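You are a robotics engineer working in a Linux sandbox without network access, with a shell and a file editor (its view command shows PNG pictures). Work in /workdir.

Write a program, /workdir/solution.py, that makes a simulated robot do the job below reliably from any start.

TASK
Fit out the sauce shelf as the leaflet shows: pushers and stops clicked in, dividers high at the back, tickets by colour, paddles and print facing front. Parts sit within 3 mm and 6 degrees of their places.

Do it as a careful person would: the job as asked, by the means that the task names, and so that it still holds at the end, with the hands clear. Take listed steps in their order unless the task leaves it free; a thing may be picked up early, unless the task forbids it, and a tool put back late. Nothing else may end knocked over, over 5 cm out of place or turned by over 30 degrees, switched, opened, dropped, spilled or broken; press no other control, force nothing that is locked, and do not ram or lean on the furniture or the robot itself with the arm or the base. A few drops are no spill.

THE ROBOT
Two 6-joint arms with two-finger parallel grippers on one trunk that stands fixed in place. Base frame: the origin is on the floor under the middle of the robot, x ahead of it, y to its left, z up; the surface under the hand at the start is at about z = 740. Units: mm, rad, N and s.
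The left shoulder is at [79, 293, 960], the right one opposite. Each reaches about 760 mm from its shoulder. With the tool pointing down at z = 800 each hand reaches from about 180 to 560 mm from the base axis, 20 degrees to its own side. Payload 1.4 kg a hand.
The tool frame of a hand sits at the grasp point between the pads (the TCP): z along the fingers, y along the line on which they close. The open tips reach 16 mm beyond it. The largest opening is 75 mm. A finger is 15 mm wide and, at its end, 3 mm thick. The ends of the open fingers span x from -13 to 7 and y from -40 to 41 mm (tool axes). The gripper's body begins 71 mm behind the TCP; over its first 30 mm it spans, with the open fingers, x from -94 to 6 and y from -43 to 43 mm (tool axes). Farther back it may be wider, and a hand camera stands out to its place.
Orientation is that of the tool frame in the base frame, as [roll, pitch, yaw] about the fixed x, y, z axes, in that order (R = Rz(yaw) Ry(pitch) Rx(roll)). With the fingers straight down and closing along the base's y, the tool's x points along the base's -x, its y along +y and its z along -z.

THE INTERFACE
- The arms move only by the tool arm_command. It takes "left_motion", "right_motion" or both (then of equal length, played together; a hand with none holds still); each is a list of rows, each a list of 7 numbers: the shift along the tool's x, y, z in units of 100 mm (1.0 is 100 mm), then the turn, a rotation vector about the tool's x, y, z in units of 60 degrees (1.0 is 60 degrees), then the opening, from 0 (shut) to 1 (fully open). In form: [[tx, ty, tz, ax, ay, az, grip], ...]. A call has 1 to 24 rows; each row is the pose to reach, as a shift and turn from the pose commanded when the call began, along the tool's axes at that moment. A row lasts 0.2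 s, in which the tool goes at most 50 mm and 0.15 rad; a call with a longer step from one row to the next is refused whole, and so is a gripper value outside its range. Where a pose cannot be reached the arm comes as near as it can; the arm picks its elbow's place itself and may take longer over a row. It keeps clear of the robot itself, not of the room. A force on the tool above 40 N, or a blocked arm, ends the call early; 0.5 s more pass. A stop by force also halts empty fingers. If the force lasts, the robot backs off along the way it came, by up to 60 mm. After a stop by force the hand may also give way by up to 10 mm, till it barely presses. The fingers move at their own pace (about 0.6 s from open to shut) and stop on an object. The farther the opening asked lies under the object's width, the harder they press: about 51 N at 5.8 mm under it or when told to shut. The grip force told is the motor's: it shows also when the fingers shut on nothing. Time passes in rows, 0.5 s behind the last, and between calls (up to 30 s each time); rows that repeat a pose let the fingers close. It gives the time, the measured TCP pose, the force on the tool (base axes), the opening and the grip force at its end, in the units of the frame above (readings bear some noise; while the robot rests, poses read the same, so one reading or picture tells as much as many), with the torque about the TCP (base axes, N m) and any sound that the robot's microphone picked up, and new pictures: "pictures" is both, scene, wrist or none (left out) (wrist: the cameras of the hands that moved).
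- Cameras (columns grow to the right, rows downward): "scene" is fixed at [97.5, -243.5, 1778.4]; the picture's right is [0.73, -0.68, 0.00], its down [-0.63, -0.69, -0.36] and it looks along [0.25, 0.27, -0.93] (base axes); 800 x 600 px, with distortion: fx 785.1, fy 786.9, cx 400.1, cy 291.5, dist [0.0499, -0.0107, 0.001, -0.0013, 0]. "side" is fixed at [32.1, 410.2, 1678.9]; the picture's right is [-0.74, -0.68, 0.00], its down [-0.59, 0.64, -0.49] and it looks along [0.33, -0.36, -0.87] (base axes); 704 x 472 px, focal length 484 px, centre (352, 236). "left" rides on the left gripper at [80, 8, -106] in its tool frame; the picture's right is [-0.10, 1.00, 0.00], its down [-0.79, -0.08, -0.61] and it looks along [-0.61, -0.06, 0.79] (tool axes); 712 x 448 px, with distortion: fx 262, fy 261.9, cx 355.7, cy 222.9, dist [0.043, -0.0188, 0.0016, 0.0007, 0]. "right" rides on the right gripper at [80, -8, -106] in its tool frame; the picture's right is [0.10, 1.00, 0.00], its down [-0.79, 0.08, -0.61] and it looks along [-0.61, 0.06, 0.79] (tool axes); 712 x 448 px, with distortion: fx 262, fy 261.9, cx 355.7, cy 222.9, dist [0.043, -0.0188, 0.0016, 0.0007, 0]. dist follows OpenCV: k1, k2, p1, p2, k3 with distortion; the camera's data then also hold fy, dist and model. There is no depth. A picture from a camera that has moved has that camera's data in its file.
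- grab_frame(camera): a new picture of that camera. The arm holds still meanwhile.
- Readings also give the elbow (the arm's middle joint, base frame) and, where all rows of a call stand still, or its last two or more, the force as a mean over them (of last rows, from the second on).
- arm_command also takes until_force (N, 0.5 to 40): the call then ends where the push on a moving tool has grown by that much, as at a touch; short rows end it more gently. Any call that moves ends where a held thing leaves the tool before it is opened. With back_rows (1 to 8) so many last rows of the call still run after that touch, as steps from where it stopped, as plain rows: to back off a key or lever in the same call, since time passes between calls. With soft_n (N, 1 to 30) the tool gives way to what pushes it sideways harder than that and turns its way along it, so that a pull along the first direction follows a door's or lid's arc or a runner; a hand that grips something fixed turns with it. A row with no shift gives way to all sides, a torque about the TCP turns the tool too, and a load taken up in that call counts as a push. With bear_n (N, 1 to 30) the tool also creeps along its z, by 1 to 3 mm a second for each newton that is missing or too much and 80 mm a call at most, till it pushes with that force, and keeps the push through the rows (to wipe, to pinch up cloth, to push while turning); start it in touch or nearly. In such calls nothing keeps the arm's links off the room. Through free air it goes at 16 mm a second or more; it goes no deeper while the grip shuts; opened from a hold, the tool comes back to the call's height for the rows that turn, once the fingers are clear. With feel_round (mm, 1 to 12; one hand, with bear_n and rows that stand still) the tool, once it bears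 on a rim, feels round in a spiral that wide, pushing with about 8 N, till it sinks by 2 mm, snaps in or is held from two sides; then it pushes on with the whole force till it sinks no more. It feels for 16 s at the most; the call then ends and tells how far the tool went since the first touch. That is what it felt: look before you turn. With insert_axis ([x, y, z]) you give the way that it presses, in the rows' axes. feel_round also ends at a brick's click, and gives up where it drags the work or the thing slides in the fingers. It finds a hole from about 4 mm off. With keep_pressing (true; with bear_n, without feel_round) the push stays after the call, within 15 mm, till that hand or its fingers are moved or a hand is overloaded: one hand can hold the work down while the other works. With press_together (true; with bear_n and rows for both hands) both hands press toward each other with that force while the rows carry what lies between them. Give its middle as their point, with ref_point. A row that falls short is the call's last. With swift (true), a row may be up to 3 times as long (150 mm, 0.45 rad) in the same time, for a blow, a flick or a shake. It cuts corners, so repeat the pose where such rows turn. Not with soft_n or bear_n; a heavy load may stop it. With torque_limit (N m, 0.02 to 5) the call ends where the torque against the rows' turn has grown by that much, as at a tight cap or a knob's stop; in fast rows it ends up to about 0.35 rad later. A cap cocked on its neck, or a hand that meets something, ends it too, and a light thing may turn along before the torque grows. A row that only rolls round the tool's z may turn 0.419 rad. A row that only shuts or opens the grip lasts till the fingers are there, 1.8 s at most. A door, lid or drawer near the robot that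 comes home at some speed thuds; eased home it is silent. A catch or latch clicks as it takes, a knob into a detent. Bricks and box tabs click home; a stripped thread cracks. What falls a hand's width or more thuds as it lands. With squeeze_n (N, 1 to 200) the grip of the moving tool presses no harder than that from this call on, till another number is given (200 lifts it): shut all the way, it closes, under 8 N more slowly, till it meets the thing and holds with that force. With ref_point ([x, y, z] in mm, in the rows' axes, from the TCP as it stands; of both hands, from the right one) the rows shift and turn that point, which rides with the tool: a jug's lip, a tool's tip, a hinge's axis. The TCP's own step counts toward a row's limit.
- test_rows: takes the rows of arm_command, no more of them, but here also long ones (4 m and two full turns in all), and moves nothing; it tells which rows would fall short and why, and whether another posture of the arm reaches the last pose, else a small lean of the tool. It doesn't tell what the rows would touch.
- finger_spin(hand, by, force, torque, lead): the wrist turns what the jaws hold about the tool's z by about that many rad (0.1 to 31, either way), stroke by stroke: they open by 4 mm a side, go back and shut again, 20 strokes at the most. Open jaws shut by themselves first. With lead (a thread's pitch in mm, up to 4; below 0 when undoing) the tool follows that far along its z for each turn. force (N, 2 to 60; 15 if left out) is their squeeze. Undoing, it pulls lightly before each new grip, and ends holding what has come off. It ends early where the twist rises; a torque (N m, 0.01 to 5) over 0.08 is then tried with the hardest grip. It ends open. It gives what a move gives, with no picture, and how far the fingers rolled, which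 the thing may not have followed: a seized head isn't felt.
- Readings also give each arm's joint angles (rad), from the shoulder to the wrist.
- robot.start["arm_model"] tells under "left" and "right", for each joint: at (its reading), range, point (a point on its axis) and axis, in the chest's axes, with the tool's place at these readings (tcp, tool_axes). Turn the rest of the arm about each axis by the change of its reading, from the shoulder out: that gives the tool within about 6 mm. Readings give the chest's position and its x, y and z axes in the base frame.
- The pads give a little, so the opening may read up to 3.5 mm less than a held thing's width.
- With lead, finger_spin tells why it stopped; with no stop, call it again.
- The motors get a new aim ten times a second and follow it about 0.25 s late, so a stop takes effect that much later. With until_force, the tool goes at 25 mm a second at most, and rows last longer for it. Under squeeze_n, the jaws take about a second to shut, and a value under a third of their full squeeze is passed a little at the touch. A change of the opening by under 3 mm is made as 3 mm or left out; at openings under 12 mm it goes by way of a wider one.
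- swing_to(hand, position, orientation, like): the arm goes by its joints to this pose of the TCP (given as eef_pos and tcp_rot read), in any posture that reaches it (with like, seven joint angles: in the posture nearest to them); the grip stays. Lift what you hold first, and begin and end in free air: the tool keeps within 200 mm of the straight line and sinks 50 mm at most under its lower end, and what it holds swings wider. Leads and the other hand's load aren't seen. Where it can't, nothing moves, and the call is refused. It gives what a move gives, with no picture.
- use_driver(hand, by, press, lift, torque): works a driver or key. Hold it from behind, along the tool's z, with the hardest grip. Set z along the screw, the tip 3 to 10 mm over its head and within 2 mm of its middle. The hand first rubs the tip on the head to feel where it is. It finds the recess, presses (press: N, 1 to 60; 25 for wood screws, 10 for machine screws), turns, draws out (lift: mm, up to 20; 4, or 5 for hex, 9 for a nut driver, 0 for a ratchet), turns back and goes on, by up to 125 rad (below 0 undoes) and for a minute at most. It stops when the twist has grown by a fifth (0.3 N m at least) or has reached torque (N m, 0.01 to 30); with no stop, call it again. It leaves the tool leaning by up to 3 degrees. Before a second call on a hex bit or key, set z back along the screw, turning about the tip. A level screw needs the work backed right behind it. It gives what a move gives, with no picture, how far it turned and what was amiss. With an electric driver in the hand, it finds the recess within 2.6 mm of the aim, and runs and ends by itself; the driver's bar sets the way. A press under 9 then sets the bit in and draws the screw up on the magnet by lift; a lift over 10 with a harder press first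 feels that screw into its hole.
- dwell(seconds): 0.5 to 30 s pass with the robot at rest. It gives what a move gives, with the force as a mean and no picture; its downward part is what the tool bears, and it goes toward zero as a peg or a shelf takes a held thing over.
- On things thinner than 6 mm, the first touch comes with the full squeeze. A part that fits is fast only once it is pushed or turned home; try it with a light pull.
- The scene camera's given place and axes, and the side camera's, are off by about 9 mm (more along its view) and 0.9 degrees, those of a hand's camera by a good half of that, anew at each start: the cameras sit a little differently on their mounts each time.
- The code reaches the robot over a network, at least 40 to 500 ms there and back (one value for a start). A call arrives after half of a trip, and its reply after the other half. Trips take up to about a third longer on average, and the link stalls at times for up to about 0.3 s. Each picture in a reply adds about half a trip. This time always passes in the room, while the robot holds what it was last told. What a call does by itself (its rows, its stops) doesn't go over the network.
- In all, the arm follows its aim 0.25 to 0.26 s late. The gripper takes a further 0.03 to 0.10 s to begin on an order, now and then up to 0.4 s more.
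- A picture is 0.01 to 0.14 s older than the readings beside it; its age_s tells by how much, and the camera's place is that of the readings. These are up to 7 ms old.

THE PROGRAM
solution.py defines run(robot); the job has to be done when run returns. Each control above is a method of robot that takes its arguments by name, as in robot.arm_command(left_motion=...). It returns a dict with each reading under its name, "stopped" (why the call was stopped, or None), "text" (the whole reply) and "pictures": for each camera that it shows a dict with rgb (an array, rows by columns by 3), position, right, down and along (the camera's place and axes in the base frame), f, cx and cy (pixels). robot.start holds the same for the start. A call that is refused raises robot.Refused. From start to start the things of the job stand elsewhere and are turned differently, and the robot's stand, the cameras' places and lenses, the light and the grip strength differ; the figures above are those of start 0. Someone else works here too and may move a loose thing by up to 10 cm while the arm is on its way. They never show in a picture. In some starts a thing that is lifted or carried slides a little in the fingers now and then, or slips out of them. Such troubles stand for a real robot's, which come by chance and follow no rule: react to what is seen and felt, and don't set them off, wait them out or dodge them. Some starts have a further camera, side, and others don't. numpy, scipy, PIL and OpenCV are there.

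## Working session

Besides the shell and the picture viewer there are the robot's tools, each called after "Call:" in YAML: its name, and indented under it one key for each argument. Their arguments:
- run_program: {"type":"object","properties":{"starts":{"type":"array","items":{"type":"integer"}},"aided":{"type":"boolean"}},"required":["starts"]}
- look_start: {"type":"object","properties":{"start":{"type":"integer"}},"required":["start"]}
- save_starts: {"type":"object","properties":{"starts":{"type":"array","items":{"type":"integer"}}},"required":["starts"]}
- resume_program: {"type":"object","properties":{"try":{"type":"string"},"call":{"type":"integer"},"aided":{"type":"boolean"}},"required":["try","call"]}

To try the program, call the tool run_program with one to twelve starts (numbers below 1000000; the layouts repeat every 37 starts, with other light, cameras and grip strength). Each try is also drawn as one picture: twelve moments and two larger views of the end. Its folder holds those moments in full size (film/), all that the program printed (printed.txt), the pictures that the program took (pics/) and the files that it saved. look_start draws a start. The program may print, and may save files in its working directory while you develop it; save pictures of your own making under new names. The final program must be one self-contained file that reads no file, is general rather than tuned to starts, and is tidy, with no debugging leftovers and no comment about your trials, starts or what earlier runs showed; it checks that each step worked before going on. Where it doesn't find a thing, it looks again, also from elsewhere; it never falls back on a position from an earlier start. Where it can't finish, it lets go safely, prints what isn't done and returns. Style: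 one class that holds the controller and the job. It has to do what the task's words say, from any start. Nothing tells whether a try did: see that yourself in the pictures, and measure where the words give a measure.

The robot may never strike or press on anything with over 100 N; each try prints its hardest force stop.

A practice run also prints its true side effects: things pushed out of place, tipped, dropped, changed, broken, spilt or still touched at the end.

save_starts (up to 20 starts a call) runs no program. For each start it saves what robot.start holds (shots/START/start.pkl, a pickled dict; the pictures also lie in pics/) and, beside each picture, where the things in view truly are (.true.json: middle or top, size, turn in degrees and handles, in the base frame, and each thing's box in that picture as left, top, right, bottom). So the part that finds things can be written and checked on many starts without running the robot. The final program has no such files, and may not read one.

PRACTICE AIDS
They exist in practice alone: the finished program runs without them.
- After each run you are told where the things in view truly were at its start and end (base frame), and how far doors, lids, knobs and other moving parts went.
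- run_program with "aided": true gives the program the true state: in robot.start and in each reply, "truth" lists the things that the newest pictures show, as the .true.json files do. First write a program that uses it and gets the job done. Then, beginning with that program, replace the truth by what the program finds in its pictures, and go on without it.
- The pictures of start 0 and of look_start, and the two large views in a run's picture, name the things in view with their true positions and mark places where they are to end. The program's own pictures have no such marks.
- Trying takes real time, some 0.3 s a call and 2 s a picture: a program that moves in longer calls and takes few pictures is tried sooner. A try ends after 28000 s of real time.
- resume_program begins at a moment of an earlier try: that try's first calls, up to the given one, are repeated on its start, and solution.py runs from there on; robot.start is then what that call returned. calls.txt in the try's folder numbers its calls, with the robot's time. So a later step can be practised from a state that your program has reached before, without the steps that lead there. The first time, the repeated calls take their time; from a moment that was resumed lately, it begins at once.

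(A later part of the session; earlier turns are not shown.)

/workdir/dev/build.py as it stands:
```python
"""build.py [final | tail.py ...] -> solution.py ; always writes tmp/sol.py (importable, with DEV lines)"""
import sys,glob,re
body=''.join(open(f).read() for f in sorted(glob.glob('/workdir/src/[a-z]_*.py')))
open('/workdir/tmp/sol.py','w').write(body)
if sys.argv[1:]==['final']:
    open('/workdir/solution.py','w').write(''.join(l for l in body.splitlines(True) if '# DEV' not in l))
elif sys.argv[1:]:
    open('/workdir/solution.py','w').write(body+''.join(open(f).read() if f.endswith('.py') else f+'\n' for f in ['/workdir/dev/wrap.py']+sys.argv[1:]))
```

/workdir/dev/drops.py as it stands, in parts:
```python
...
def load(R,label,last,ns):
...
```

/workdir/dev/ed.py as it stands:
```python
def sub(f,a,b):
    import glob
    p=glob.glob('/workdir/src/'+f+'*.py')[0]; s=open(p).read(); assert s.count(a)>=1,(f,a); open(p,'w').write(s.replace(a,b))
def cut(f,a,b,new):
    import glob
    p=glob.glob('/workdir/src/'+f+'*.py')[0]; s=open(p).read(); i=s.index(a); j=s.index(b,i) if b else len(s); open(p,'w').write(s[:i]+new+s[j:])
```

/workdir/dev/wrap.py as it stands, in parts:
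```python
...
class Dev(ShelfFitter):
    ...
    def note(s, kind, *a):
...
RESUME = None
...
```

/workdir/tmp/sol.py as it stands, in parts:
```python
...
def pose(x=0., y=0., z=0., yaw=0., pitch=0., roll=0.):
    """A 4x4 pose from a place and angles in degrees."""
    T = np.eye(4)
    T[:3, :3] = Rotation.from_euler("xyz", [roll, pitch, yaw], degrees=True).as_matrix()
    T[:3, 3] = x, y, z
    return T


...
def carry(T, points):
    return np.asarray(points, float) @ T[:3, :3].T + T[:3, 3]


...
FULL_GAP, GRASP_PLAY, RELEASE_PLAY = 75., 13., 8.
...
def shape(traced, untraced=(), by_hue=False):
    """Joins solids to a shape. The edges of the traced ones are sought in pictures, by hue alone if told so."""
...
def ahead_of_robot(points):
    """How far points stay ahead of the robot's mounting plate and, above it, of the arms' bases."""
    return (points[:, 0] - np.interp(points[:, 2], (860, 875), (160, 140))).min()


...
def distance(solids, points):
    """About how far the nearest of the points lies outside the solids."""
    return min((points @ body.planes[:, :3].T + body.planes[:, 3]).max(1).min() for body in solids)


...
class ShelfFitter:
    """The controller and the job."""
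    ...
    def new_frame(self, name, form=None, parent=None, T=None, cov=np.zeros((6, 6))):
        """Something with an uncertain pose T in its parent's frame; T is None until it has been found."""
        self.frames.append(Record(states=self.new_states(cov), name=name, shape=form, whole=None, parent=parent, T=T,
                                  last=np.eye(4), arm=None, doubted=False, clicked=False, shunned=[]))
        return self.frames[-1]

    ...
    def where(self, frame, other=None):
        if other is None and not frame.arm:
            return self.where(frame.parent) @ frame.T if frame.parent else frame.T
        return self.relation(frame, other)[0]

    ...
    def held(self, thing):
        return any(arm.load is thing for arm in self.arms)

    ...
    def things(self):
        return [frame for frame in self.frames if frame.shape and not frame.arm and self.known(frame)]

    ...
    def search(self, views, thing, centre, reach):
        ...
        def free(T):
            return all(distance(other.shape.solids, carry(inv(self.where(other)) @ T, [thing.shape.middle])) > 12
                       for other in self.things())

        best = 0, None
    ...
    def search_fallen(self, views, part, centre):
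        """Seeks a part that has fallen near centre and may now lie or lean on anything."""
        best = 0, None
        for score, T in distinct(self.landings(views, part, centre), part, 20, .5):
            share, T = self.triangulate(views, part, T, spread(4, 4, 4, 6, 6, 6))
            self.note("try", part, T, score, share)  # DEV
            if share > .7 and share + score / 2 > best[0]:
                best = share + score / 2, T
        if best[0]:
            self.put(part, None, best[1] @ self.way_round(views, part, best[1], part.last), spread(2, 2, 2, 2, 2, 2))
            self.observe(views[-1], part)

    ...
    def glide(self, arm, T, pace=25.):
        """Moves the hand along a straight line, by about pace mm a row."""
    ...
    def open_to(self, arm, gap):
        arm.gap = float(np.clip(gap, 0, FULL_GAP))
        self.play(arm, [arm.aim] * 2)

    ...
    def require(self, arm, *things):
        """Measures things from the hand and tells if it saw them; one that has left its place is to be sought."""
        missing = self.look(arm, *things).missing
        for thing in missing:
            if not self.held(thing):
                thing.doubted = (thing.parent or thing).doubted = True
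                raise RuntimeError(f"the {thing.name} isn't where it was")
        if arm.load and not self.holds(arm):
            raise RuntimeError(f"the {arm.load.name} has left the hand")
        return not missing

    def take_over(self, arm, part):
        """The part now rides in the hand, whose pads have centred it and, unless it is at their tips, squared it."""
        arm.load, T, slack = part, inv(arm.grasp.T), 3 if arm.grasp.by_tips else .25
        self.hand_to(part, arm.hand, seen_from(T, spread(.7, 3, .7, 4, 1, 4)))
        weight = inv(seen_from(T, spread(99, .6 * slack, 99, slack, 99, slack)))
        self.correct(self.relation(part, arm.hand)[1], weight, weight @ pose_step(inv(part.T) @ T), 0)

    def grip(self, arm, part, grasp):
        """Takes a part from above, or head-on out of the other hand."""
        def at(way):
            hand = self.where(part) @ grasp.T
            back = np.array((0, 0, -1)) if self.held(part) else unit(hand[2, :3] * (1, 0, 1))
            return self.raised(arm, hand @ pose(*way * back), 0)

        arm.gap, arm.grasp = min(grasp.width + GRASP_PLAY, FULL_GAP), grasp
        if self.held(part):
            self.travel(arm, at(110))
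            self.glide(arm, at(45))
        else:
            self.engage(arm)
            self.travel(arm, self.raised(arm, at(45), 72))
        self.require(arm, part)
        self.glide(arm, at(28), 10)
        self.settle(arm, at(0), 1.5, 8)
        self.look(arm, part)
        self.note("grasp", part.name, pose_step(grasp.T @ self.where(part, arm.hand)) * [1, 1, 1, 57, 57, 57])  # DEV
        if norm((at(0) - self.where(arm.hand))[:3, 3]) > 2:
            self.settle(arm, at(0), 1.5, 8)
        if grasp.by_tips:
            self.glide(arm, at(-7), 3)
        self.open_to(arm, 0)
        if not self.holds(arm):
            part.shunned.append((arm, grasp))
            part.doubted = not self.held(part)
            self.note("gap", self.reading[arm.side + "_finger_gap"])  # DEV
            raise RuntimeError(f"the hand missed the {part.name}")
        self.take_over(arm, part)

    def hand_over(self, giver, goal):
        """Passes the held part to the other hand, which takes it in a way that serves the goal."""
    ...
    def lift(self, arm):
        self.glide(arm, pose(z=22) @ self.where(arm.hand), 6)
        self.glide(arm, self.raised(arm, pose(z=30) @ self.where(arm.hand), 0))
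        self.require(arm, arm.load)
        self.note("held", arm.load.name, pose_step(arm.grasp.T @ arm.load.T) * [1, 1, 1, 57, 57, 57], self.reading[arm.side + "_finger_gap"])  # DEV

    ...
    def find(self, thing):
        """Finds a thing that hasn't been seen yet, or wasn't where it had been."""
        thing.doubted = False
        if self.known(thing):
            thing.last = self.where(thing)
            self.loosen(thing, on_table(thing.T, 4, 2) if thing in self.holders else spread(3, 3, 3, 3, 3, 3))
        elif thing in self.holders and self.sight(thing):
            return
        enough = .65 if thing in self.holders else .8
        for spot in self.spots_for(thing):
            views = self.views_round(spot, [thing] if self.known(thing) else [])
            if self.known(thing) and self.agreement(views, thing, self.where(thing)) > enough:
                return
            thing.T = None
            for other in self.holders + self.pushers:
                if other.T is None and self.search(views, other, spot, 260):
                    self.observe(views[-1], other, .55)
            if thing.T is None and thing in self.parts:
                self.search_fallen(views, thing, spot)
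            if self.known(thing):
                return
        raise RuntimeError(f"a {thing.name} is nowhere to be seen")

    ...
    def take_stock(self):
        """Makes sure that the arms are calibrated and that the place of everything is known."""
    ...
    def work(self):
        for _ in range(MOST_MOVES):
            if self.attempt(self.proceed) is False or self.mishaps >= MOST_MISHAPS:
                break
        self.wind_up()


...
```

Call:
run_program:
  starts: [313,300]

```text
start 313: the program ran to its end; ended at 967 s after 590 calls; force stops 0; side effects: none; picture: runs/041_start313/film.png
truly, at the start (base frame, mm): lane divider middle [450.0, 131.0, 775.0], turned -90.0 degrees; lane divider middle [450.0, 173.0, 775.0], turned -90.0 degrees; lane divider middle [450.0, 215.0, 775.0], turned -90.0 degrees; lane divider middle [450.0, 257.0, 775.0], turned -90.0 degrees; marinara ticket middle [515.0, -433.0, 758.0], turned -90.0 degrees; pesto ticket middle [575.0, -433.0, 758.0], turned -90.0 degrees; alfredo ticket middle [455.0, -433.0, 758.0], turned -90.0 degrees; header sign middle [450.0, 303.0, 800.0], turned 0.0 degrees; pusher middle [295.0, -256.0, 769.0], turned -86.0 degrees; front stop middle [455.0, -337.0, 766.0], turned -90.0 degrees; pusher middle [311.0, -347.0, 769.0], turned -67.0 degrees; front stop middle [515.0, -337.0, 766.0], turned -90.0 degrees; pusher middle [347.0, -471.0, 769.0], turned -110.0 degrees; front stop middle [575.0, -337.0, 766.0], turned -90.0 degrees; sealed dip cup middle [335.0, 448.0, 760.0], turned -90.0 degrees; frozen spinach stromboli middle [475.0, 448.0, 756.0], turned -93.0 degrees
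truly, at the end (base frame, mm): lane divider middle [460.0, -223.0, 785.0], turned -90.0 degrees; lane divider middle [459.0, -134.0, 785.0], turned -90.0 degrees; lane divider middle [460.0, -46.0, 785.0], turned -90.0 degrees; lane divider middle [460.0, 42.0, 785.0], turned -90.0 degrees; marinara ticket middle [354.0, -2.0, 768.0], turned -90.0 degrees; pesto ticket middle [353.0, -90.0, 768.0], turned -90.0 degrees; alfredo ticket middle [354.0, -178.0, 768.0], turned -90.0 degrees; header sign middle [561.0, -90.0, 810.0], turned -90.0 degrees; pusher middle [505.0, -178.0, 783.0], turned -90.0 degrees; front stop middle [381.0, -2.0, 776.0], turned -90.0 degrees; pusher middle [505.0, -90.0, 783.0], turned -90.0 degrees; front stop middle [381.0, -90.0, 776.0], turned -90.0 degrees; pusher middle [505.0, -2.0, 783.0], turned -90.0 degrees; front stop middle [381.0, -178.0, 776.0], turned -90.0 degrees; sealed dip cup middle [335.0, 448.0, 760.0], turned -90.0 degrees; brown pizza box left front ear middle [304.0, 598.0, 741.0], turned to 0.0 degrees (shut 90.0, open 0.0)
truly, parts that move: brown pizza box left front ear turns from 90 (shut) to 0 (open) degrees: 0 at the start, 0 to 0 on the way, 0 at the end
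Mishap: the pusher isn't where it was
calls 590 robot t 967.2 real 1015 in calls 897

start 300: the program ran to its end; ended at 1061 s after 781 calls; force stops 0; side effects: none; picture: runs/041_start300/film.png
truly, at the start (base frame, mm): lane divider middle [500.0, 181.0, 775.0], turned -90.0 degrees; lane divider middle [500.0, 223.0, 775.0], turned -90.0 degrees; lane divider middle [500.0, 265.0, 775.0], turned -90.0 degrees; lane divider middle [500.0, 307.0, 775.0], turned -90.0 degrees; marinara ticket middle [565.0, -383.0, 758.0], turned -90.0 degrees; pesto ticket middle [625.0, -383.0, 758.0], turned -90.0 degrees; alfredo ticket middle [505.0, -383.0, 758.0], turned -90.0 degrees; header sign middle [500.0, 353.0, 800.0], turned 0.0 degrees; pusher middle [352.0, -209.0, 769.0], turned -75.0 degrees; front stop middle [505.0, -287.0, 766.0], turned -90.0 degrees; pusher middle [357.0, -345.0, 759.0], turned 34.0 degrees; front stop middle [565.0, -287.0, 766.0], turned -90.0 degrees; pusher middle [427.0, -435.0, 759.0], turned 82.0 degrees; front stop middle [625.0, -287.0, 766.0], turned -90.0 degrees; sealed dip cup middle [385.0, 498.0, 760.0], turned -90.0 degrees; frozen spinach stromboli middle [525.0, 498.0, 756.0], turned -93.0 degrees
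truly, at the end (base frame, mm): lane divider middle [501.0, -170.0, 785.0], turned -91.0 degrees; lane divider middle [502.0, -82.0, 785.0], turned -91.0 degrees; lane divider middle [503.0, 5.0, 785.0], turned -91.0 degrees; lane divider middle [504.0, 93.0, 785.0], turned -90.0 degrees; marinara ticket middle [397.0, 50.0, 768.0], turned -91.0 degrees; pesto ticket middle [397.0, -38.0, 768.0], turned -91.0 degrees; alfredo ticket middle [396.0, -125.0, 768.0], turned -91.0 degrees; header sign middle [604.0, -40.0, 810.0], turned -91.0 degrees; pusher middle [549.0, 49.0, 783.0], turned -91.0 degrees; front stop middle [425.0, 50.0, 776.0], turned -91.0 degrees; pusher middle [548.0, -39.0, 783.0], turned -90.0 degrees; front stop middle [424.0, -38.0, 776.0], turned -91.0 degrees; pusher middle [548.0, -127.0, 783.0], turned -91.0 degrees; front stop middle [423.0, -126.0, 776.0], turned -91.0 degrees; sealed dip cup middle [385.0, 498.0, 760.0], turned -90.0 degrees; brown pizza box left front ear middle [354.0, 648.0, 741.0], turned to 0.0 degrees (shut 90.0, open 0.0)
truly, parts that move: brown pizza box left front ear turns from 90 (shut) to 0 (open) degrees: 0 at the start, 0 to 0 on the way, 0 at the end
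calls 781 robot t 1061.1 real 1120 in calls 1016
```

```bash
cd /workdir; dev/ev 041_start313 0 200; grep -n "try \|pusher" runs/041_start313/log.txt | head -60 | cut -c1-140; ls runs/040_start313/pics | head -70 | tr '\n' ' '; grep -n grab runs/040_start313/calls.txt | cut -d' ' -f1 | cut -d: -f2 | tr '\n' ' '
```

```text
[58] move pusher0 right cost 7.8 [-23.4 0. 49.6] [ 0.3 0. -0.9] to [48. 88. 14.] [1. 0. 0.] True
[86] move pusher1 right cost 5.4 [ 0.3 0. 38.1] [ 0.2 0. -0.9] to [48. 0. 14.] [1. 0. 0.] True
[91] MISHAP the pusher isn't where it was
[106] move pusher1 right cost 5.3 [ 0.3 0. 38.1] [ 0.2 0. -0.9] to [48. 0. 14.] [1. 0. 0.] True
[135] move pusher2 right cost 5.2 [ 0.6 0. 38.5] [ 0.1 0. -0.9] to [ 48. -88. 14.] [1. 0. 0.] True
[165] move stop0 right cost 5.2 [-3.6 0. 44.1] [ 0.2 0. -0.9] to [-79. 88. 10.] [1. 0. 0.] True
[198] move stop1 right cost 5.0 [-3.6 0. 44.1] [ 0.2 0. -0.9] to [-79. 0. 10.] [1. 0. 0.] True
2:[4]    try shelf0 [470.9 -99.  740. ] [0. 0. 1.] 0.82 0.96
4:[6]    try rack0 [ 522. -392.  740.] [0. 0. 1.] 0.74 1.00
6:[8]    try rack1 [459. 210. 740.] [0. 0. 1.] 0.70 0.95
41:[37]    try pusher0 [ 355.76 -475.33  740.  ] [0. 0. 1.] 0.75 0.80
42:[37]    try pusher0 [ 354.65 -474.    740.  ] [0. 0. 1.] 0.62 0.78
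43:[37]    try pusher0 [ 361.5  -451.49  762.  ] [1. 0. 0.] 0.61 0.71
44:[37]   fit pusher0 OK  sh 0.80 n 106 blur 3.2 chi 2 [ 1.66 -1.87  0.06 -0.01 -0.    9.43]
51:[46]    try pusher0 [ 356.29 -474.67  740.  ] [0. 0. 1.] 0.81 0.92
52:[46]    try pusher0 [ 333.35 -473.45  762.  ] [1. 0. 0.] 0.73 0.67
53:[46]    try pusher0 [ 348.57 -479.65  740.  ] [0. 0. 1.] 0.70 0.56
54:[46]   fit pusher0 OK  sh 0.97 n 147 blur 5.4 chi 1 [ 0.07 -0.5   0.01 -0.02  0.02 -5.34]
55:[46]    try pusher1 [ 318.29 -349.22  740.  ] [0. 0. 1.] 0.75 0.73
56:[46]    try pusher1 [ 318.57 -354.24  740.  ] [0. 0. 1.] 0.71 0.60
57:[46]    try pusher1 [ 297.47 -363.56  762.  ] [1. 0. 0.] 0.64 0.61
58:[46]    try pusher1 [ 315.63 -351.62  740.  ] [0. 0. 1.] 0.76 0.90
59:[46]   fit pusher1 OK  sh 0.83 n 138 blur 5.0 chi 3 [ 4.95 -0.23 -0.27  0.01 -0.04 -6.88]
60:[49]    try pusher2 [112.76 452.43 760.78] [-0.26  0.97  0.  ] 0.61 0.68
61:[49]    try pusher2 [169.24 452.43 760.78] [-0.26 -0.97  0.  ] 0.60 0.60
62:[49]    try pusher2 [170.07 444.   759.55] [-0.98 -0.   -0.18] 0.59 0.58
63:[49]    try pusher2 [112.68 436.29 759.55] [-0.98 -0.   -0.18] 0.58 0.61
64:[49]    try pusher2 [ 304.65 -260.    740.  ] [0. 0. 1.] 0.57 0.74
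65:[49]    try pusher2 [ 304.43 -236.76  760.78] [-0.26  0.97  0.  ] 0.52 0.57
66:[49]    try pusher2 [ 304.   -262.65  740.  ] [0. 0. 1.] 0.52 0.64
67:[49]    try pusher2 [ 305.71 -289.32  759.55] [-0.98 -0.   -0.18] 0.51 0.56
68:[49]    try pusher2 [ 305.76 -258.67  740.  ] [0. 0. 1.] 0.50 0.72
69:[49]    try pusher2 [  6.29  45.32 759.55] [-0.98 -0.   -0.18] 0.47 0.59
70:[49]    try pusher2 [-13.32   8.29 759.55] [-0.98 -0.   -0.18] 0.44 0.55
71:[49]   fit pusher2 OK  sh 0.72 n 107 blur 3.0 chi 0 [-0.59 -0.71 -0.04  0.02 -0.    3.99]
79:[58]    try pusher2 [ 302.16 -263.07  740.  ] [0. 0. 1.] 0.72 0.92
80:[58]    try pusher2 [ 274.27 -263.07  762.  ] [1. 0. 0.] 0.68 0.56
81:[58]   fit pusher2 OK  sh 0.91 n 149 blur 5.3 chi 1 [ 1.06  4.3   0.   -0.01  0.01  3.29]
82:[58] move pusher0 right cost 7.87 [-23.42   0.    49.62] [ 0.38  0.   -0.92] to [48. 88. 14.] [1. 0. 0.] True
85:[62]   fit pusher0 OK  sh 1.00 n 159 blur 0.7 chi 6 [ 0.18 -0.89 -0.04  0.03  0.03  0.15]
89:[66]   fit pusher0 OK  sh 0.98 n 142 blur 0.6 chi 2 [ 0.09 -0.31  0.19 -0.02  0.02  0.05]
90:[66] grasp pusher [ 0.89  0.27 -0.11 -0.13  0.01  0.17]
93:[71]   fit pusher0 OK  sh 1.00 n 104 blur 2.1 chi 0 [ 0.21  0.04 -0.18 -0.04  0.26  0.06]
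94:[71] held pusher [ 1.13  0.03 -0.31 -0.04  0.26  0.06] 51.00
97:[76]   fit pusher0 OK  sh 1.00 n 99 blur 3.8 chi 0 [ 0.06 -0.02 -0.06 -0.04 -0.06  0.04]
106:[86]   fit pusher0 OK  sh 1.00 n 121 blur 1.7 chi 1 [ 0.35  0.   -0.65 -0.12  0.13 -0.  ]
107:[86] sits pusher0 [ 0.31  0.05 -0.61] [-0.12  0.13  0.01]
109:[86] move pusher1 right cost 5.40 [ 0.33  0.   38.12] [ 0.26  0.   -0.97] to [48.  0. 14.] [1. 0. 0.] True
113:[91]   fit pusher1 BAD sh 0.11 n 176 blur 0.7 chi 1 [ 0.01  0.41  0.04 -0.01  0.01 -0.08]
114:[91]   fit pusher1 BAD sh 0.15 n 177 blur 10.6 chi 1 [-6.33  0.27  0.12 -0.05 -0.03  1.37]
115:[91] MISHAP the pusher isn't where it was
119:[100]   fit pusher1 BAD sh 0.13 n 157 blur 3.8 chi 10 [ 2.27  5.64 -4.49 -1.69  0.42 -5.41]
120:[100]   fit pusher1 BAD sh 0.12 n 150 blur 7.2 chi 6 [ 3.03  2.01  3.46  1.14 -6.59 -1.37]
123:[103]   fit pusher1 BAD sh 0.25 n 151 blur 4.2 chi 10 [-7.64 -2.7   0.81 -4.39  1.48 -1.43]
124:[103]   fit pusher1 BAD sh 0.32 n 163 blur 7.9 chi 13 [ -9.81 -12.02  -0.13   1.21  -3.91 -13.71]
128:[106]   fit pusher1 BAD sh 0.08 n 142 blur 3.8 chi 2 [-3.17 -1.22 -2.12 -0.13 -0.83 -1.54]
129:[106]   fit pusher1 BAD sh 0.07 n 142 blur 6.8 chi 5 [ 2.41 -0.57 -2.05  0.91 -5.8  -3.28]
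130:[106]    try pusher1 [ 393.17 -400.32  740.  ] [0. 0. 1.] 0.73 0.90
131:[106]    try pusher1 [ 380.36 -376.04  760.78] [-0.26  0.97  0.  ] 0.63 0.58
132:[106]   fit pusher1 OK  sh 0.82 n 135 blur 5.7 chi 0 [ 3.14 -0.94 -0.06 -0.   -0.01 -0.48]
133:[106] move pusher1 right cost 5.33 [ 0.33  0.   38.12] [ 0.26  0.   -0.97] to [48.  0. 14.] [1. 0. 0.] True
137:[110]   fit pusher1 OK  sh 1.00 n 175 blur 0.6 chi 1 [ 0.18  0.07 -0.13 -0.02 -0.01  0.21]
143:[115]   fit pusher1 OK  sh 0.97 n 143 blur 0.5 chi 1 [-0.14 -0.12 -0.1   0.01  0.    0.  ]
144:[115] grasp pusher [-0.89  0.27 -0.81 -0.09  0.03  0.08]
148:[120]   fit pusher1 OK  sh 1.00 n 130 blur 1.9 chi 1 [ 0.2   0.09  0.05 -0.04  0.02 -0.14]
149:[120] held pusher [-0.99  0.05 -0.78 -0.03  0.04 -0.12] 33.00
153:[125]   fit pusher1 OK  sh 1.00 n 125 blur 2.9 chi 0 [ 0.1  -0.01 -0.07 -0.03  0.   -0.01]
000_left.json 000_left.png 000_right.json 000_right.png 000_scene.json 000_scene.png 000_side.json 000_side.png 005_scene.json 005_scene.png 007_scene.json 007_scene.png 009_scene.json 009_scene.png 013_left.json 013_left.png 017_left.json 017_left.png 021_left.json 021_left.png 025_left.json 025_left.png 032_right.json 032_right.png 036_right.json 036_right.png 040_right.json 040_right.png 044_right.json 044_right.png 048_scene.json 048_scene.png 052_right.json 052_right.png 056_right.json 056_right.png 060_right.json 060_right.png 064_scene.json 064_scene.png 068_left.json 068_left.png 071_left.json 071_left.png 075_left.json 075_left.png 081_right.json 081_right.png 086_right.json 086_right.png 091_right.json 091_right.png 097_right.json 097_right.png 112_right.json 112_right.png 118_right.json 118_right.png 122_right.json 122_right.png 128_right.json 128_right.png 133_right.json 133_right.png 150_right.json 150_right.png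 4 6 8 11 14 17 20 25 28 31 34 37 40 43 46 49 52 55 58 63 67 72 77 90 95 99 104 109 124 
```

```bash
cd /workdir; python - <<'E'
import cv2,numpy as np
d='runs/040_start313/pics/'
im=[cv2.resize(cv2.imread(d+n+'.png'),(600,380)) for n in ('064_scene','068_left','071_left','075_left','052_right','056_right')]
cv2.imwrite('tmp/a.png',np.vstack([np.hstack(im[i:i+2]) for i in (0,2,4)]))
E
```

```text
(no output)
```

View /workdir/tmp/a.png

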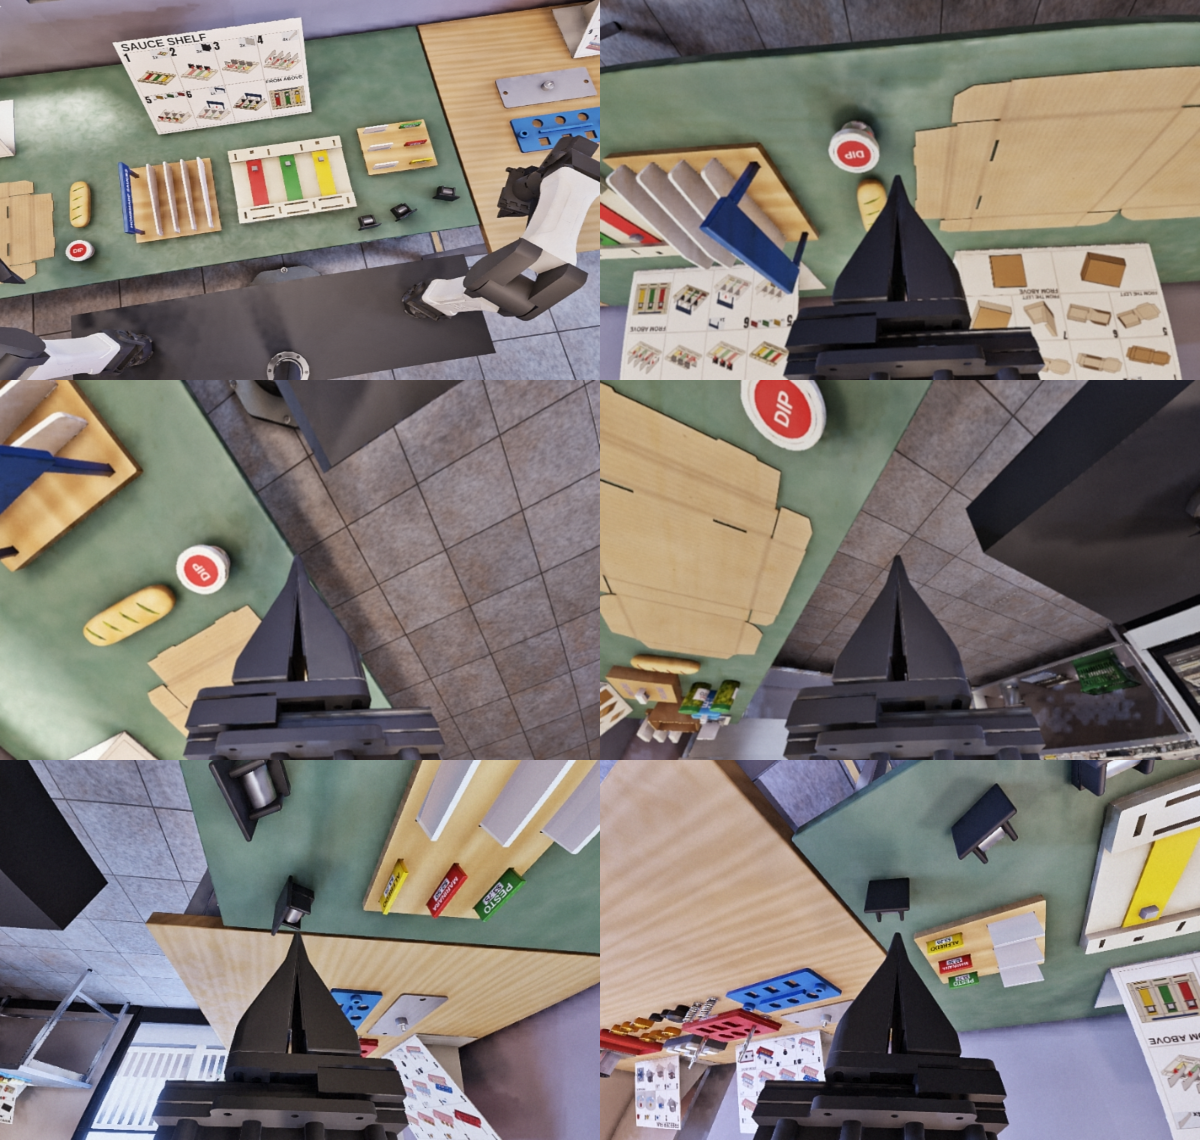

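```bash
cd /workdir; cat > tmp/e.py <<'E'
import sys; sys.path.insert(0,'dev')
from ed import *
sub('d','''            return all(distance(other.shape.solids, carry(inv(self.where(other)) @ T, [thing.shape.middle])) > 12
                       for other in self.things())
''','''            middle = carry(T, [thing.shape.middle])
            return ahead_of_robot(middle) > 15 and all(
                distance(other.shape.solids, carry(inv(self.where(other)), middle)) > 12 for other in self.things())
''')
sub('d','''            self.note("try", part, T, score, share)  # DEV
            if share > .7 and share + score / 2 > best[0]:''','''            self.note("try", part, T, score, share)  # DEV
            if share > .7 and share + score / 2 > best[0] and ahead_of_robot(carry(T, [part.shape.middle])) > 15:''')
sub('h','            if thing.T is None and thing in self.parts:','            if thing.T is None and thing in self.parts and thing.last is not None:')
sub('c','last=np.eye(4), arm=None','last=None, arm=None')
sub('g','''        arm.gap, arm.grasp = min(grasp.width + GRASP_PLAY, FULL_GAP), grasp
''','''        arm.gap, arm.grasp = min(grasp.width + GRASP_PLAY, FULL_GAP), grasp
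        part.shunned.append((arm, grasp))
''')
sub('g','''            part.shunned.append((arm, grasp))
            part.doubted = not self.held(part)''','''            part.doubted = not self.held(part)''')
sub('g','''        self.take_over(arm, part)

    def hand_over''','''        part.shunned.pop()
        self.take_over(arm, part)

    def hand_over''')
sub('g','"""Takes a part from above, or head-on out of the other hand."""','"""Takes a part from above, or head-on out of the other hand; a grasp that fails is shunned later."""')
E
python tmp/e.py; python dev/build.py; G='move \|MISHAP\|gauge\|SLID' dev/ev 041_start300 | cut -c1-110; grep -n grab runs/040_start300/calls.txt | wc -l
```

```text
[46] move pusher2 right cost 12.9 [ 0.3 0. 38.1] [ 0.2 0. -0.9] to [-15.3 0. 14. ] [1. 0. 0.] False
[108] move pusher2 left cost 5.3 [ 0.3 0. 38.1] [ 0.2 0. -0.9] to [48. 88. 14.] [1. 0. 0.] True
[144] move pusher0 right cost 19.5 [ 6.5 -0. 32.6] [-0.9 0. 0.1] to [ 390.6 -263.3 762. ] [ 0. -0. 1.] False
[173] move pusher0 right cost 14.3 [ 4. 0. 40.2] [-0.7 0. -0.7] to [ 380. -251.6 740. ] [-0. -1. 0.] False
[198] move pusher0 right cost 6.1 [ 0.3 0. 38.1] [ 0.2 0. -0.9] to [48. 0. 14.] [1. 0. 0.] True
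[229] move pusher1 right cost 18.7 [ 6.1 -0. 32.3] [-0.9 0. 0.2] to [ 425. -401.2 762. ] [-0. -0. 1.] False
[256] move pusher1 right cost 13.8 [ 4. 0. 40.2] [-0.7 0. -0.7] to [ 425. -373.3 740. ] [0. 1. 0.] False
[285] move pusher1 right cost 5.4 [ 0.3 0. 38.1] [ 0.2 0. -0.9] to [ 48. -88. 14.] [1. 0. 0.] True
[316] move stop0 right cost 5.3 [-3.9 0. 43.6] [ 0.3 0. -0.9] to [-79. 88. 10.] [1. 0. 0.] True
[352] move stop1 right cost 5.2 [-3.9 0. 43.6] [ 0.3 0. -0.9] to [-79. 0. 10.] [1. 0. 0.] True
[390] move stop2 right cost 8.7 [-4.1 0. 43.1] [ 0.5 0. -0.8] to [-79. -88. 10.] [1. 0. 0.] True
[426] move divider0 left cost 8.5 [-39.2 0. 42. ] [ 0.7 0. -0.7] to [ 0. -132. 11.] [1. 0. 0.] True
[466] move divider1 left cost 5.8 [ 5.9 0. 51.1] [ 0.5 0. -0.8] to [ 0. -44. 11.] [1. 0. 0.] True
[503] move divider2 left cost 5.1 [ 6.0 0. 51.6] [ 0.3 0. -0.9] to [ 0. 44. 11.] [1. 0. 0.] True
[542] move divider3 left cost 7.8 [34.3 0. 59.1] [ 0.2 0. -0.9] to [ 0. 132. 11.] [1. 0. 0.] True
[584] move ticket0 right cost 6.6 [-5.9 0. 34.6] [ 0.3 0. -0.9] to [-106. 88. 10.] [1. 0. 0.] True
[622] move ticket1 right cost 7.1 [-6.1 0. 34.1] [ 0.5 0. -0.8] to [-106. 0. 10.] [1. 0. 0.] True
[659] move ticket2 right cost 6.7 [-5.9 0. 34.6] [ 0.3 0. -0.9] to [-106. -88. 10.] [1. 0. 0.] True
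[697] move header0 left cost 10.0 [ 0. 29.1 106.9] [-0. -0.8 -0.5 ] to [101. 0. 10.] [1. 0. 0.] True
[747] SLID ticket0 [-0.6 0.5 -0.3 -1.6 1.5 -2.1]
163
```

```bash
cd /workdir; cat > tmp/e.py <<'E'
import sys; sys.path.insert(0,'dev')
from ed import *
sub('g','''                thing.doubted = (thing.parent or thing).doubted = True
''','''                thing.doubted = (thing.parent or thing).doubted = True
                thing.shunned.clear()
''')
E
python tmp/e.py; python - <<'E'
import cv2,numpy as np,glob
fs=sorted(glob.glob('/workdir/runs/040_start300/pics/*.png'),key=lambda f:int(f.split('/')[-1].split('_')[0]))[-62:-8]
im=[]
for f in fs:
    i=cv2.resize(cv2.imread(f)[60:300,200:510],(170,132)); cv2.putText(i,f.split('/')[-1][:3],(2,12),0,.45,(0,0,255),1); im.append(i)
cv2.imwrite('tmp/a.png',np.vstack([np.hstack(im[i:i+9]) for i in range(0,54,9)]))
E
```

```text
(no output)
```

View /workdir/tmp/a.png

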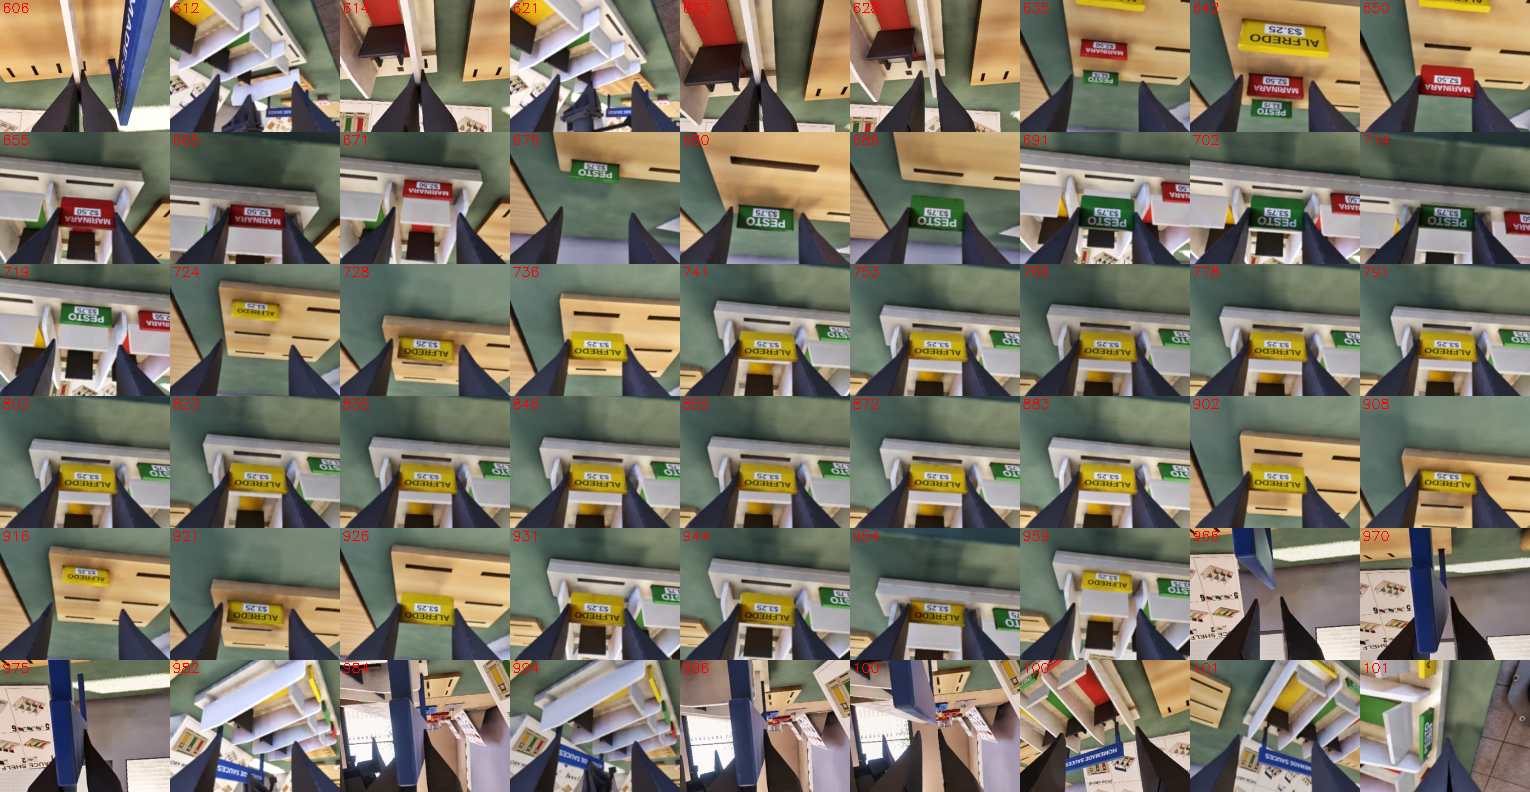

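```bash
cd /workdir; grep -n swing runs/040_start339/calls.txt; cat > dev/pics.py <<'E'
"""pics.py RUN FROM COUNT [W] : contact sheet of a run's pictures -> tmp/a.png"""
import cv2,numpy as np,glob,sys
num=lambda f:int(f.split('/')[-1].split('_')[0])
fs=[f for f in sorted(glob.glob('/workdir/runs/%s*/pics/*.png'%sys.argv[1]),key=num) if num(f)>=int(sys.argv[2])][:int(sys.argv[3])]
w=int(sys.argv[4]) if sys.argv[4:] else 300; h=w*448//712; c=1200//w; im=[]
for f in fs:
    i=cv2.resize(cv2.imread(f),(w,h),interpolation=cv2.INTER_AREA); cv2.putText(i,f.split('/')[-1][:-4],(2,12),0,.45,(0,0,255),1); im.append(i)
im+=[im[0]*0]*(-len(im)%c)
cv2.imwrite('/workdir/tmp/a.png',np.vstack([np.hstack(im[i:i+c]) for i in range(0,len(im),c)]))
E
n=$(grep swing runs/040_start339/calls.txt | head -1 | cut -d' ' -f1); python dev/pics.py 040_start339 $((n+5)) 8
```

```text
467:467 642.7 s swing_to
```

View /workdir/tmp/a.png

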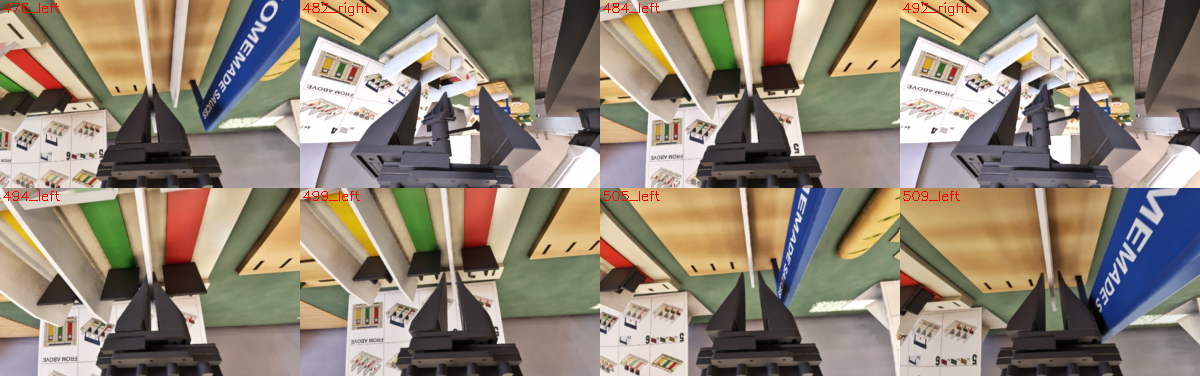

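```bash
cd /workdir; python dev/pics.py 040_start339 509 12; sed -n '460,490p' runs/040_start339/calls.txt | awk '{printf "%s:%s:%s ", $1,$2,substr($4,1,4)}'
```

```text
460:634.7:arm_ 461:636.1:arm_ 462:637.2:dwel 463:637.3:grab 464:638.6:arm_ 465:640.0:arm_ 466:641.9:arm_ 467:642.7:swin 468:643.9:arm_ 469:645.0:arm_ 470:646.0:arm_ 471:647.2:arm_ 472:648.2:arm_ 473:649.2:arm_ 474:650.2:arm_ 475:653.7:arm_ 476:654.8:dwel 477:654.9:grab 478:659.3:arm_ 479:660.4:dwel 480:660.5:grab 481:664.7:arm_ 482:665.8:dwel 483:665.9:grab 484:675.4:arm_ 485:676.6:arm_ 486:677.6:dwel 487:677.7:grab 488:679.1:arm_ 489:680.5:arm_ 490:681.6:dwel 
```

View /workdir/tmp/a.png

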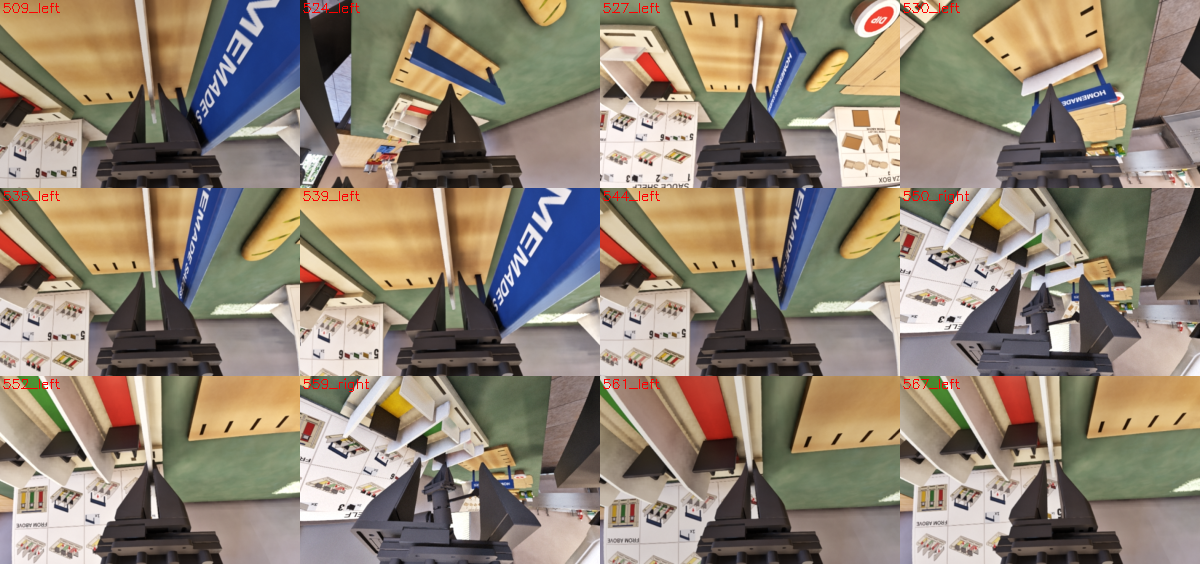

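```bash
cd /workdir; cat > dev/x4.py <<'E'

def hook(F):
    def drop(s, arm):
        if getattr(arm.load, "dropped", False): return ShelfFitter.lift(s, arm)
        arm.load.dropped = True
        s.glide(arm, pose(z=22) @ s.where(arm.hand), 6)
        s.glide(arm, pose(*s.random.choice([-1, 1], 2) * s.random.uniform(4, 9, 2), s.random.uniform(10, 30)) @ s.where(arm.hand))
        s.open_to(arm, arm.grasp.width + 8); s.open_to(arm, 0)
        raise RuntimeError("dropped on purpose")
    Dev.lift = drop
def main(F):
    hook(F)
    if not RESUME:
        F.take_stock()
        rng = F.random = np.random.default_rng(int(abs(F.left.errors[0, 3]) * 1e7))
        steps = dict(s=F.steps[3 + rng.integers(3)], d=F.steps[6 + rng.integers(4)], t=F.steps[10 + rng.integers(3)], h=F.steps[13])
        steps["s"].parts = [F.stops[rng.integers(3)]]; steps["d"].parts = [F.dividers[0]]
        F.steps = [steps[k] for k in WHICH]
    F.work()
E
python dev/build.py dev/x4.py 'WHICH="sdt"; MOST_MISHAPS=9'
```

```text
(no output)
```

Call:
run_program:
  starts: [326,300]

```text
start 326: the program ran to its end; ended at 333 s after 183 calls; force stops 0; side effects: none; picture: runs/042_start326/film.png
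truly, at the start (base frame, mm): lane divider middle [450.0, 281.0, 775.0], turned -90.0 degrees; lane divider middle [450.0, 323.0, 775.0], turned -90.0 degrees; lane divider middle [450.0, 365.0, 775.0], turned -90.0 degrees; lane divider middle [450.0, 407.0, 775.0], turned -90.0 degrees; marinara ticket middle [515.0, -283.0, 758.0], turned -90.0 degrees; pesto ticket middle [575.0, -283.0, 758.0], turned -90.0 degrees; alfredo ticket middle [455.0, -283.0, 758.0], turned -90.0 degrees; header sign middle [450.0, 453.0, 800.0], turned 0.0 degrees; pusher middle [364.0, -152.0, 769.0], turned -98.0 degrees; front stop middle [455.0, -187.0, 766.0], turned -90.0 degrees; pusher middle [298.0, -259.0, 769.0], turned -80.0 degrees; front stop middle [515.0, -187.0, 766.0], turned -90.0 degrees; pusher middle [375.0, -297.0, 759.0], turned -106.0 degrees; front stop middle [575.0, -187.0, 766.0], turned -90.0 degrees; sauce shelf middle [460.0, 60.0, 752.0], turned -90.0 degrees; punch carrier middle [495.0, -685.0, 751.0], turned -90.0 degrees
truly, at the end (base frame, mm): lane divider middle [457.0, 288.0, 754.0], turned 126.0 degrees; lane divider middle [450.0, 329.0, 775.0], turned -90.0 degrees; lane divider middle [450.0, 365.0, 775.0], turned -90.0 degrees; lane divider middle [450.0, 407.0, 775.0], turned -90.0 degrees; marinara ticket middle [515.0, -283.0, 758.0], turned -90.0 degrees; pesto ticket middle [575.0, -283.0, 758.0], turned -90.0 degrees; alfredo ticket middle [455.0, -283.0, 758.0], turned -90.0 degrees; header sign middle [450.0, 453.0, 800.0], turned 0.0 degrees; pusher middle [364.0, -152.0, 769.0], turned -98.0 degrees; front stop middle [455.0, -187.0, 766.0], turned -90.0 degrees; pusher middle [298.0, -259.0, 769.0], turned -80.0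 degrees; front stop middle [381.0, 60.0, 776.0], turned -90.0 degrees; pusher middle [375.0, -297.0, 759.0], turned -106.0 degrees; front stop middle [575.0, -187.0, 766.0], turned -90.0 degrees; sealed dip cup middle [335.0, 598.0, 760.0], turned -90.0 degrees; frozen spinach stromboli middle [475.0, 598.0, 756.0], turned -93.0 degrees
Mishap: dropped on purpose
Mishap: dropped on purpose
Mishap: no hand can bring a divider to its place
Mishap: no hand can bring a divider to its place
Mishap: no hand can bring a divider to its place
Mishap: no hand can bring a divider to its place
Mishap: no hand can bring a divider to its place
Mishap: no hand can bring a divider to its place
Mishap: no hand can bring a divider to its place
Not fitted: divider, ticket
A stop is fitted, but wasn't seen to sit right at the end.
calls 183 robot t 332.6 real 224 in calls 186

start 300: the program ran to its end; ended at 357 s after 243 calls; force stops 0; side effects: none; picture: runs/042_start300/film.png
truly, at the start (base frame, mm): lane divider middle [500.0, 181.0, 775.0], turned -90.0 degrees; lane divider middle [500.0, 223.0, 775.0], turned -90.0 degrees; lane divider middle [500.0, 265.0, 775.0], turned -90.0 degrees; lane divider middle [500.0, 307.0, 775.0], turned -90.0 degrees; marinara ticket middle [565.0, -383.0, 758.0], turned -90.0 degrees; pesto ticket middle [625.0, -383.0, 758.0], turned -90.0 degrees; alfredo ticket middle [505.0, -383.0, 758.0], turned -90.0 degrees; header sign middle [500.0, 353.0, 800.0], turned 0.0 degrees; pusher middle [352.0, -209.0, 769.0], turned -75.0 degrees; front stop middle [505.0, -287.0, 766.0], turned -90.0 degrees; pusher middle [357.0, -345.0, 759.0], turned 34.0 degrees; front stop middle [565.0, -287.0, 766.0],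 turned -90.0 degrees; pusher middle [427.0, -435.0, 759.0], turned 82.0 degrees; front stop middle [625.0, -287.0, 766.0], turned -90.0 degrees; sealed dip cup middle [385.0, 498.0, 760.0], turned -90.0 degrees; frozen spinach stromboli middle [525.0, 498.0, 756.0], turned -93.0 degrees
truly, at the end (base frame, mm): lane divider middle [510.0, 4.0, 785.0], turned -90.0 degrees; lane divider middle [500.0, 223.0, 775.0], turned -90.0 degrees; lane divider middle [500.0, 265.0, 775.0], turned -90.0 degrees; lane divider middle [500.0, 307.0, 775.0], turned -90.0 degrees; marinara ticket middle [565.0, -383.0, 758.0], turned -90.0 degrees; pesto ticket middle [403.0, -40.0, 768.0], turned -90.0 degrees; alfredo ticket middle [505.0, -383.0, 758.0], turned -90.0 degrees; header sign middle [500.0, 353.0, 800.0], turned 0.0 degrees; pusher middle [352.0, -209.0, 769.0], turned -75.0 degrees; front stop middle [505.0, -287.0, 766.0], turned -90.0 degrees; pusher middle [357.0, -345.0, 759.0], turned 34.0 degrees; front stop middle [565.0, -287.0, 766.0], turned -90.0 degrees; pusher middle [427.0, -435.0, 759.0], turned 82.0 degrees; front stop middle [430.0, -128.0, 776.0], turned -90.0 degrees; sealed dip cup middle [385.0, 498.0, 760.0], turned -90.0 degrees; brown pizza box left front ear middle [354.0, 648.0, 741.0], turned to 0.0 degrees (shut 90.0, open 0.0)
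truly, parts that move: brown pizza box left front ear turns from 90 (shut) to 0 (open) degrees: 0 at the start, 0 to 0 on the way, 0 at the end
Mishap: dropped on purpose
Mishap: the right arm stopped short (out of reach)
Mishap: dropped on purpose
Mishap: dropped on purpose
calls 243 robot t 356.9 real 293 in calls 254
```

```bash
cd /workdir; for r in 042_start326 042_start300; do G='move \|MISHAP\|stopped \[\|SLID\| gap \|held \|grasp ' dev/ev $r | uniq -f1| cut -c1-170; done; python dev/pics.py 042_start326 170 6 400
```

```text
[45] move stop1 right cost 5.2 [-3.9 0. 43.6] [ 0.3 0. -0.9] to [-79. 0. 10.] [1. 0. 0.] True
[54] grasp stop [ 0.2 1.3 0.7 0.2 -0.3 0.1]
[59] MISHAP dropped on purpose
[72] SLID stop1 [ 4.8 -6.5 -8.1 0.0 0.4 -6.6]
[75] move stop1 right cost 5.2 [-3.9 0. 43.6] [ 0.3 0. -0.9] to [-79. 0. 10.] [1. 0. 0.] True
[79] SLID stop1 [ 2.6 4.2 -6.7 0.4 -0.1 -1.3]
[83] grasp stop [-0.8 -0.0 -6.5 -0.0 0.4 -0.1]
[89] held stop [-1.3 0.2 -2.0 0.2 -0.2 0.0] 59.2
[108] move divider0 left cost 5.1 [ 6.0 0. 51.6] [ 0.3 0. -0.9] to [ 0. -44. 11.] [1. 0. 0.] True
[118] grasp divider [ 1.3 -0.2 -1.3 -0.0 -0.6 0.0]
[123] MISHAP dropped on purpose
[139] MISHAP no hand can bring a divider to its place
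[46] move stop2 right cost 5.4 [-4.1 0. 43.1] [ 0.5 0. -0.8] to [-79. -88. 10.] [1. 0. 0.] True
[57] grasp stop [-3.6 1.3 -1.2 0. 0.4 0.1]
[64] MISHAP dropped on purpose
[73] SLID stop2 [-13.7 1.0 -14.9 -0.1 16.4 0.1]
[96] stopped "right : row 1 (row 1:  body; short by 8.0 mm and 0.05 rad)" [0.5 0.5 2.1 0.3 0.2 0.4]
[106] move stop2 right cost 4.3 [-3.6 0. 44.1] [ 0.2 0. -0.9] to [-79. -88. 10.] [1. 0. 0.] True
[114] grasp stop [ 0.9 -0.1 -0.3 -0.0 0.0 0.0]
[121] move divider0 left cost 5.2 [ 5.9 0. 51.1] [ 0.5 0. -0.8] to [ 0. 44. 11.] [1. 0. 0.] True
[131] grasp divider [-0.0 0.5 -0.8 0.3 -0.2 0.1]
[136] MISHAP dropped on purpose
[147] SLID divider0 [ -0.6 -0.5 -22.8 -0.6 0.7 0.5 ]
[166] move ticket1 right cost 6.7 [-6.1 0. 34.1] [ 0.5 0. -0.8] to [-106. 0. 10.] [1. 0. 0.] True
[177] grasp ticket [ 0.9 -0.8 2.2 0.1 -0. -0.1]
[184] MISHAP dropped on purpose
[200] move ticket1 right cost 6.7 [-6.1 0. 34.1] [ 0.5 0. -0.8] to [-106. 0. 10.] [1. 0. 0.] True
[208] grasp ticket [ 0.0 0.6 -0.8 -0.0 0.4 0.3]
[213] held ticket [-0.4 0.1 0.1 0.0 0.4 0.1] 55.1Traceback (most recent call last):
  File "/workdir/dev/pics.py", line 8, in <module>
    im+=[im[0]*0]*(-len(im)%c)
         ~~^^^
IndexError: list index out of range
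```

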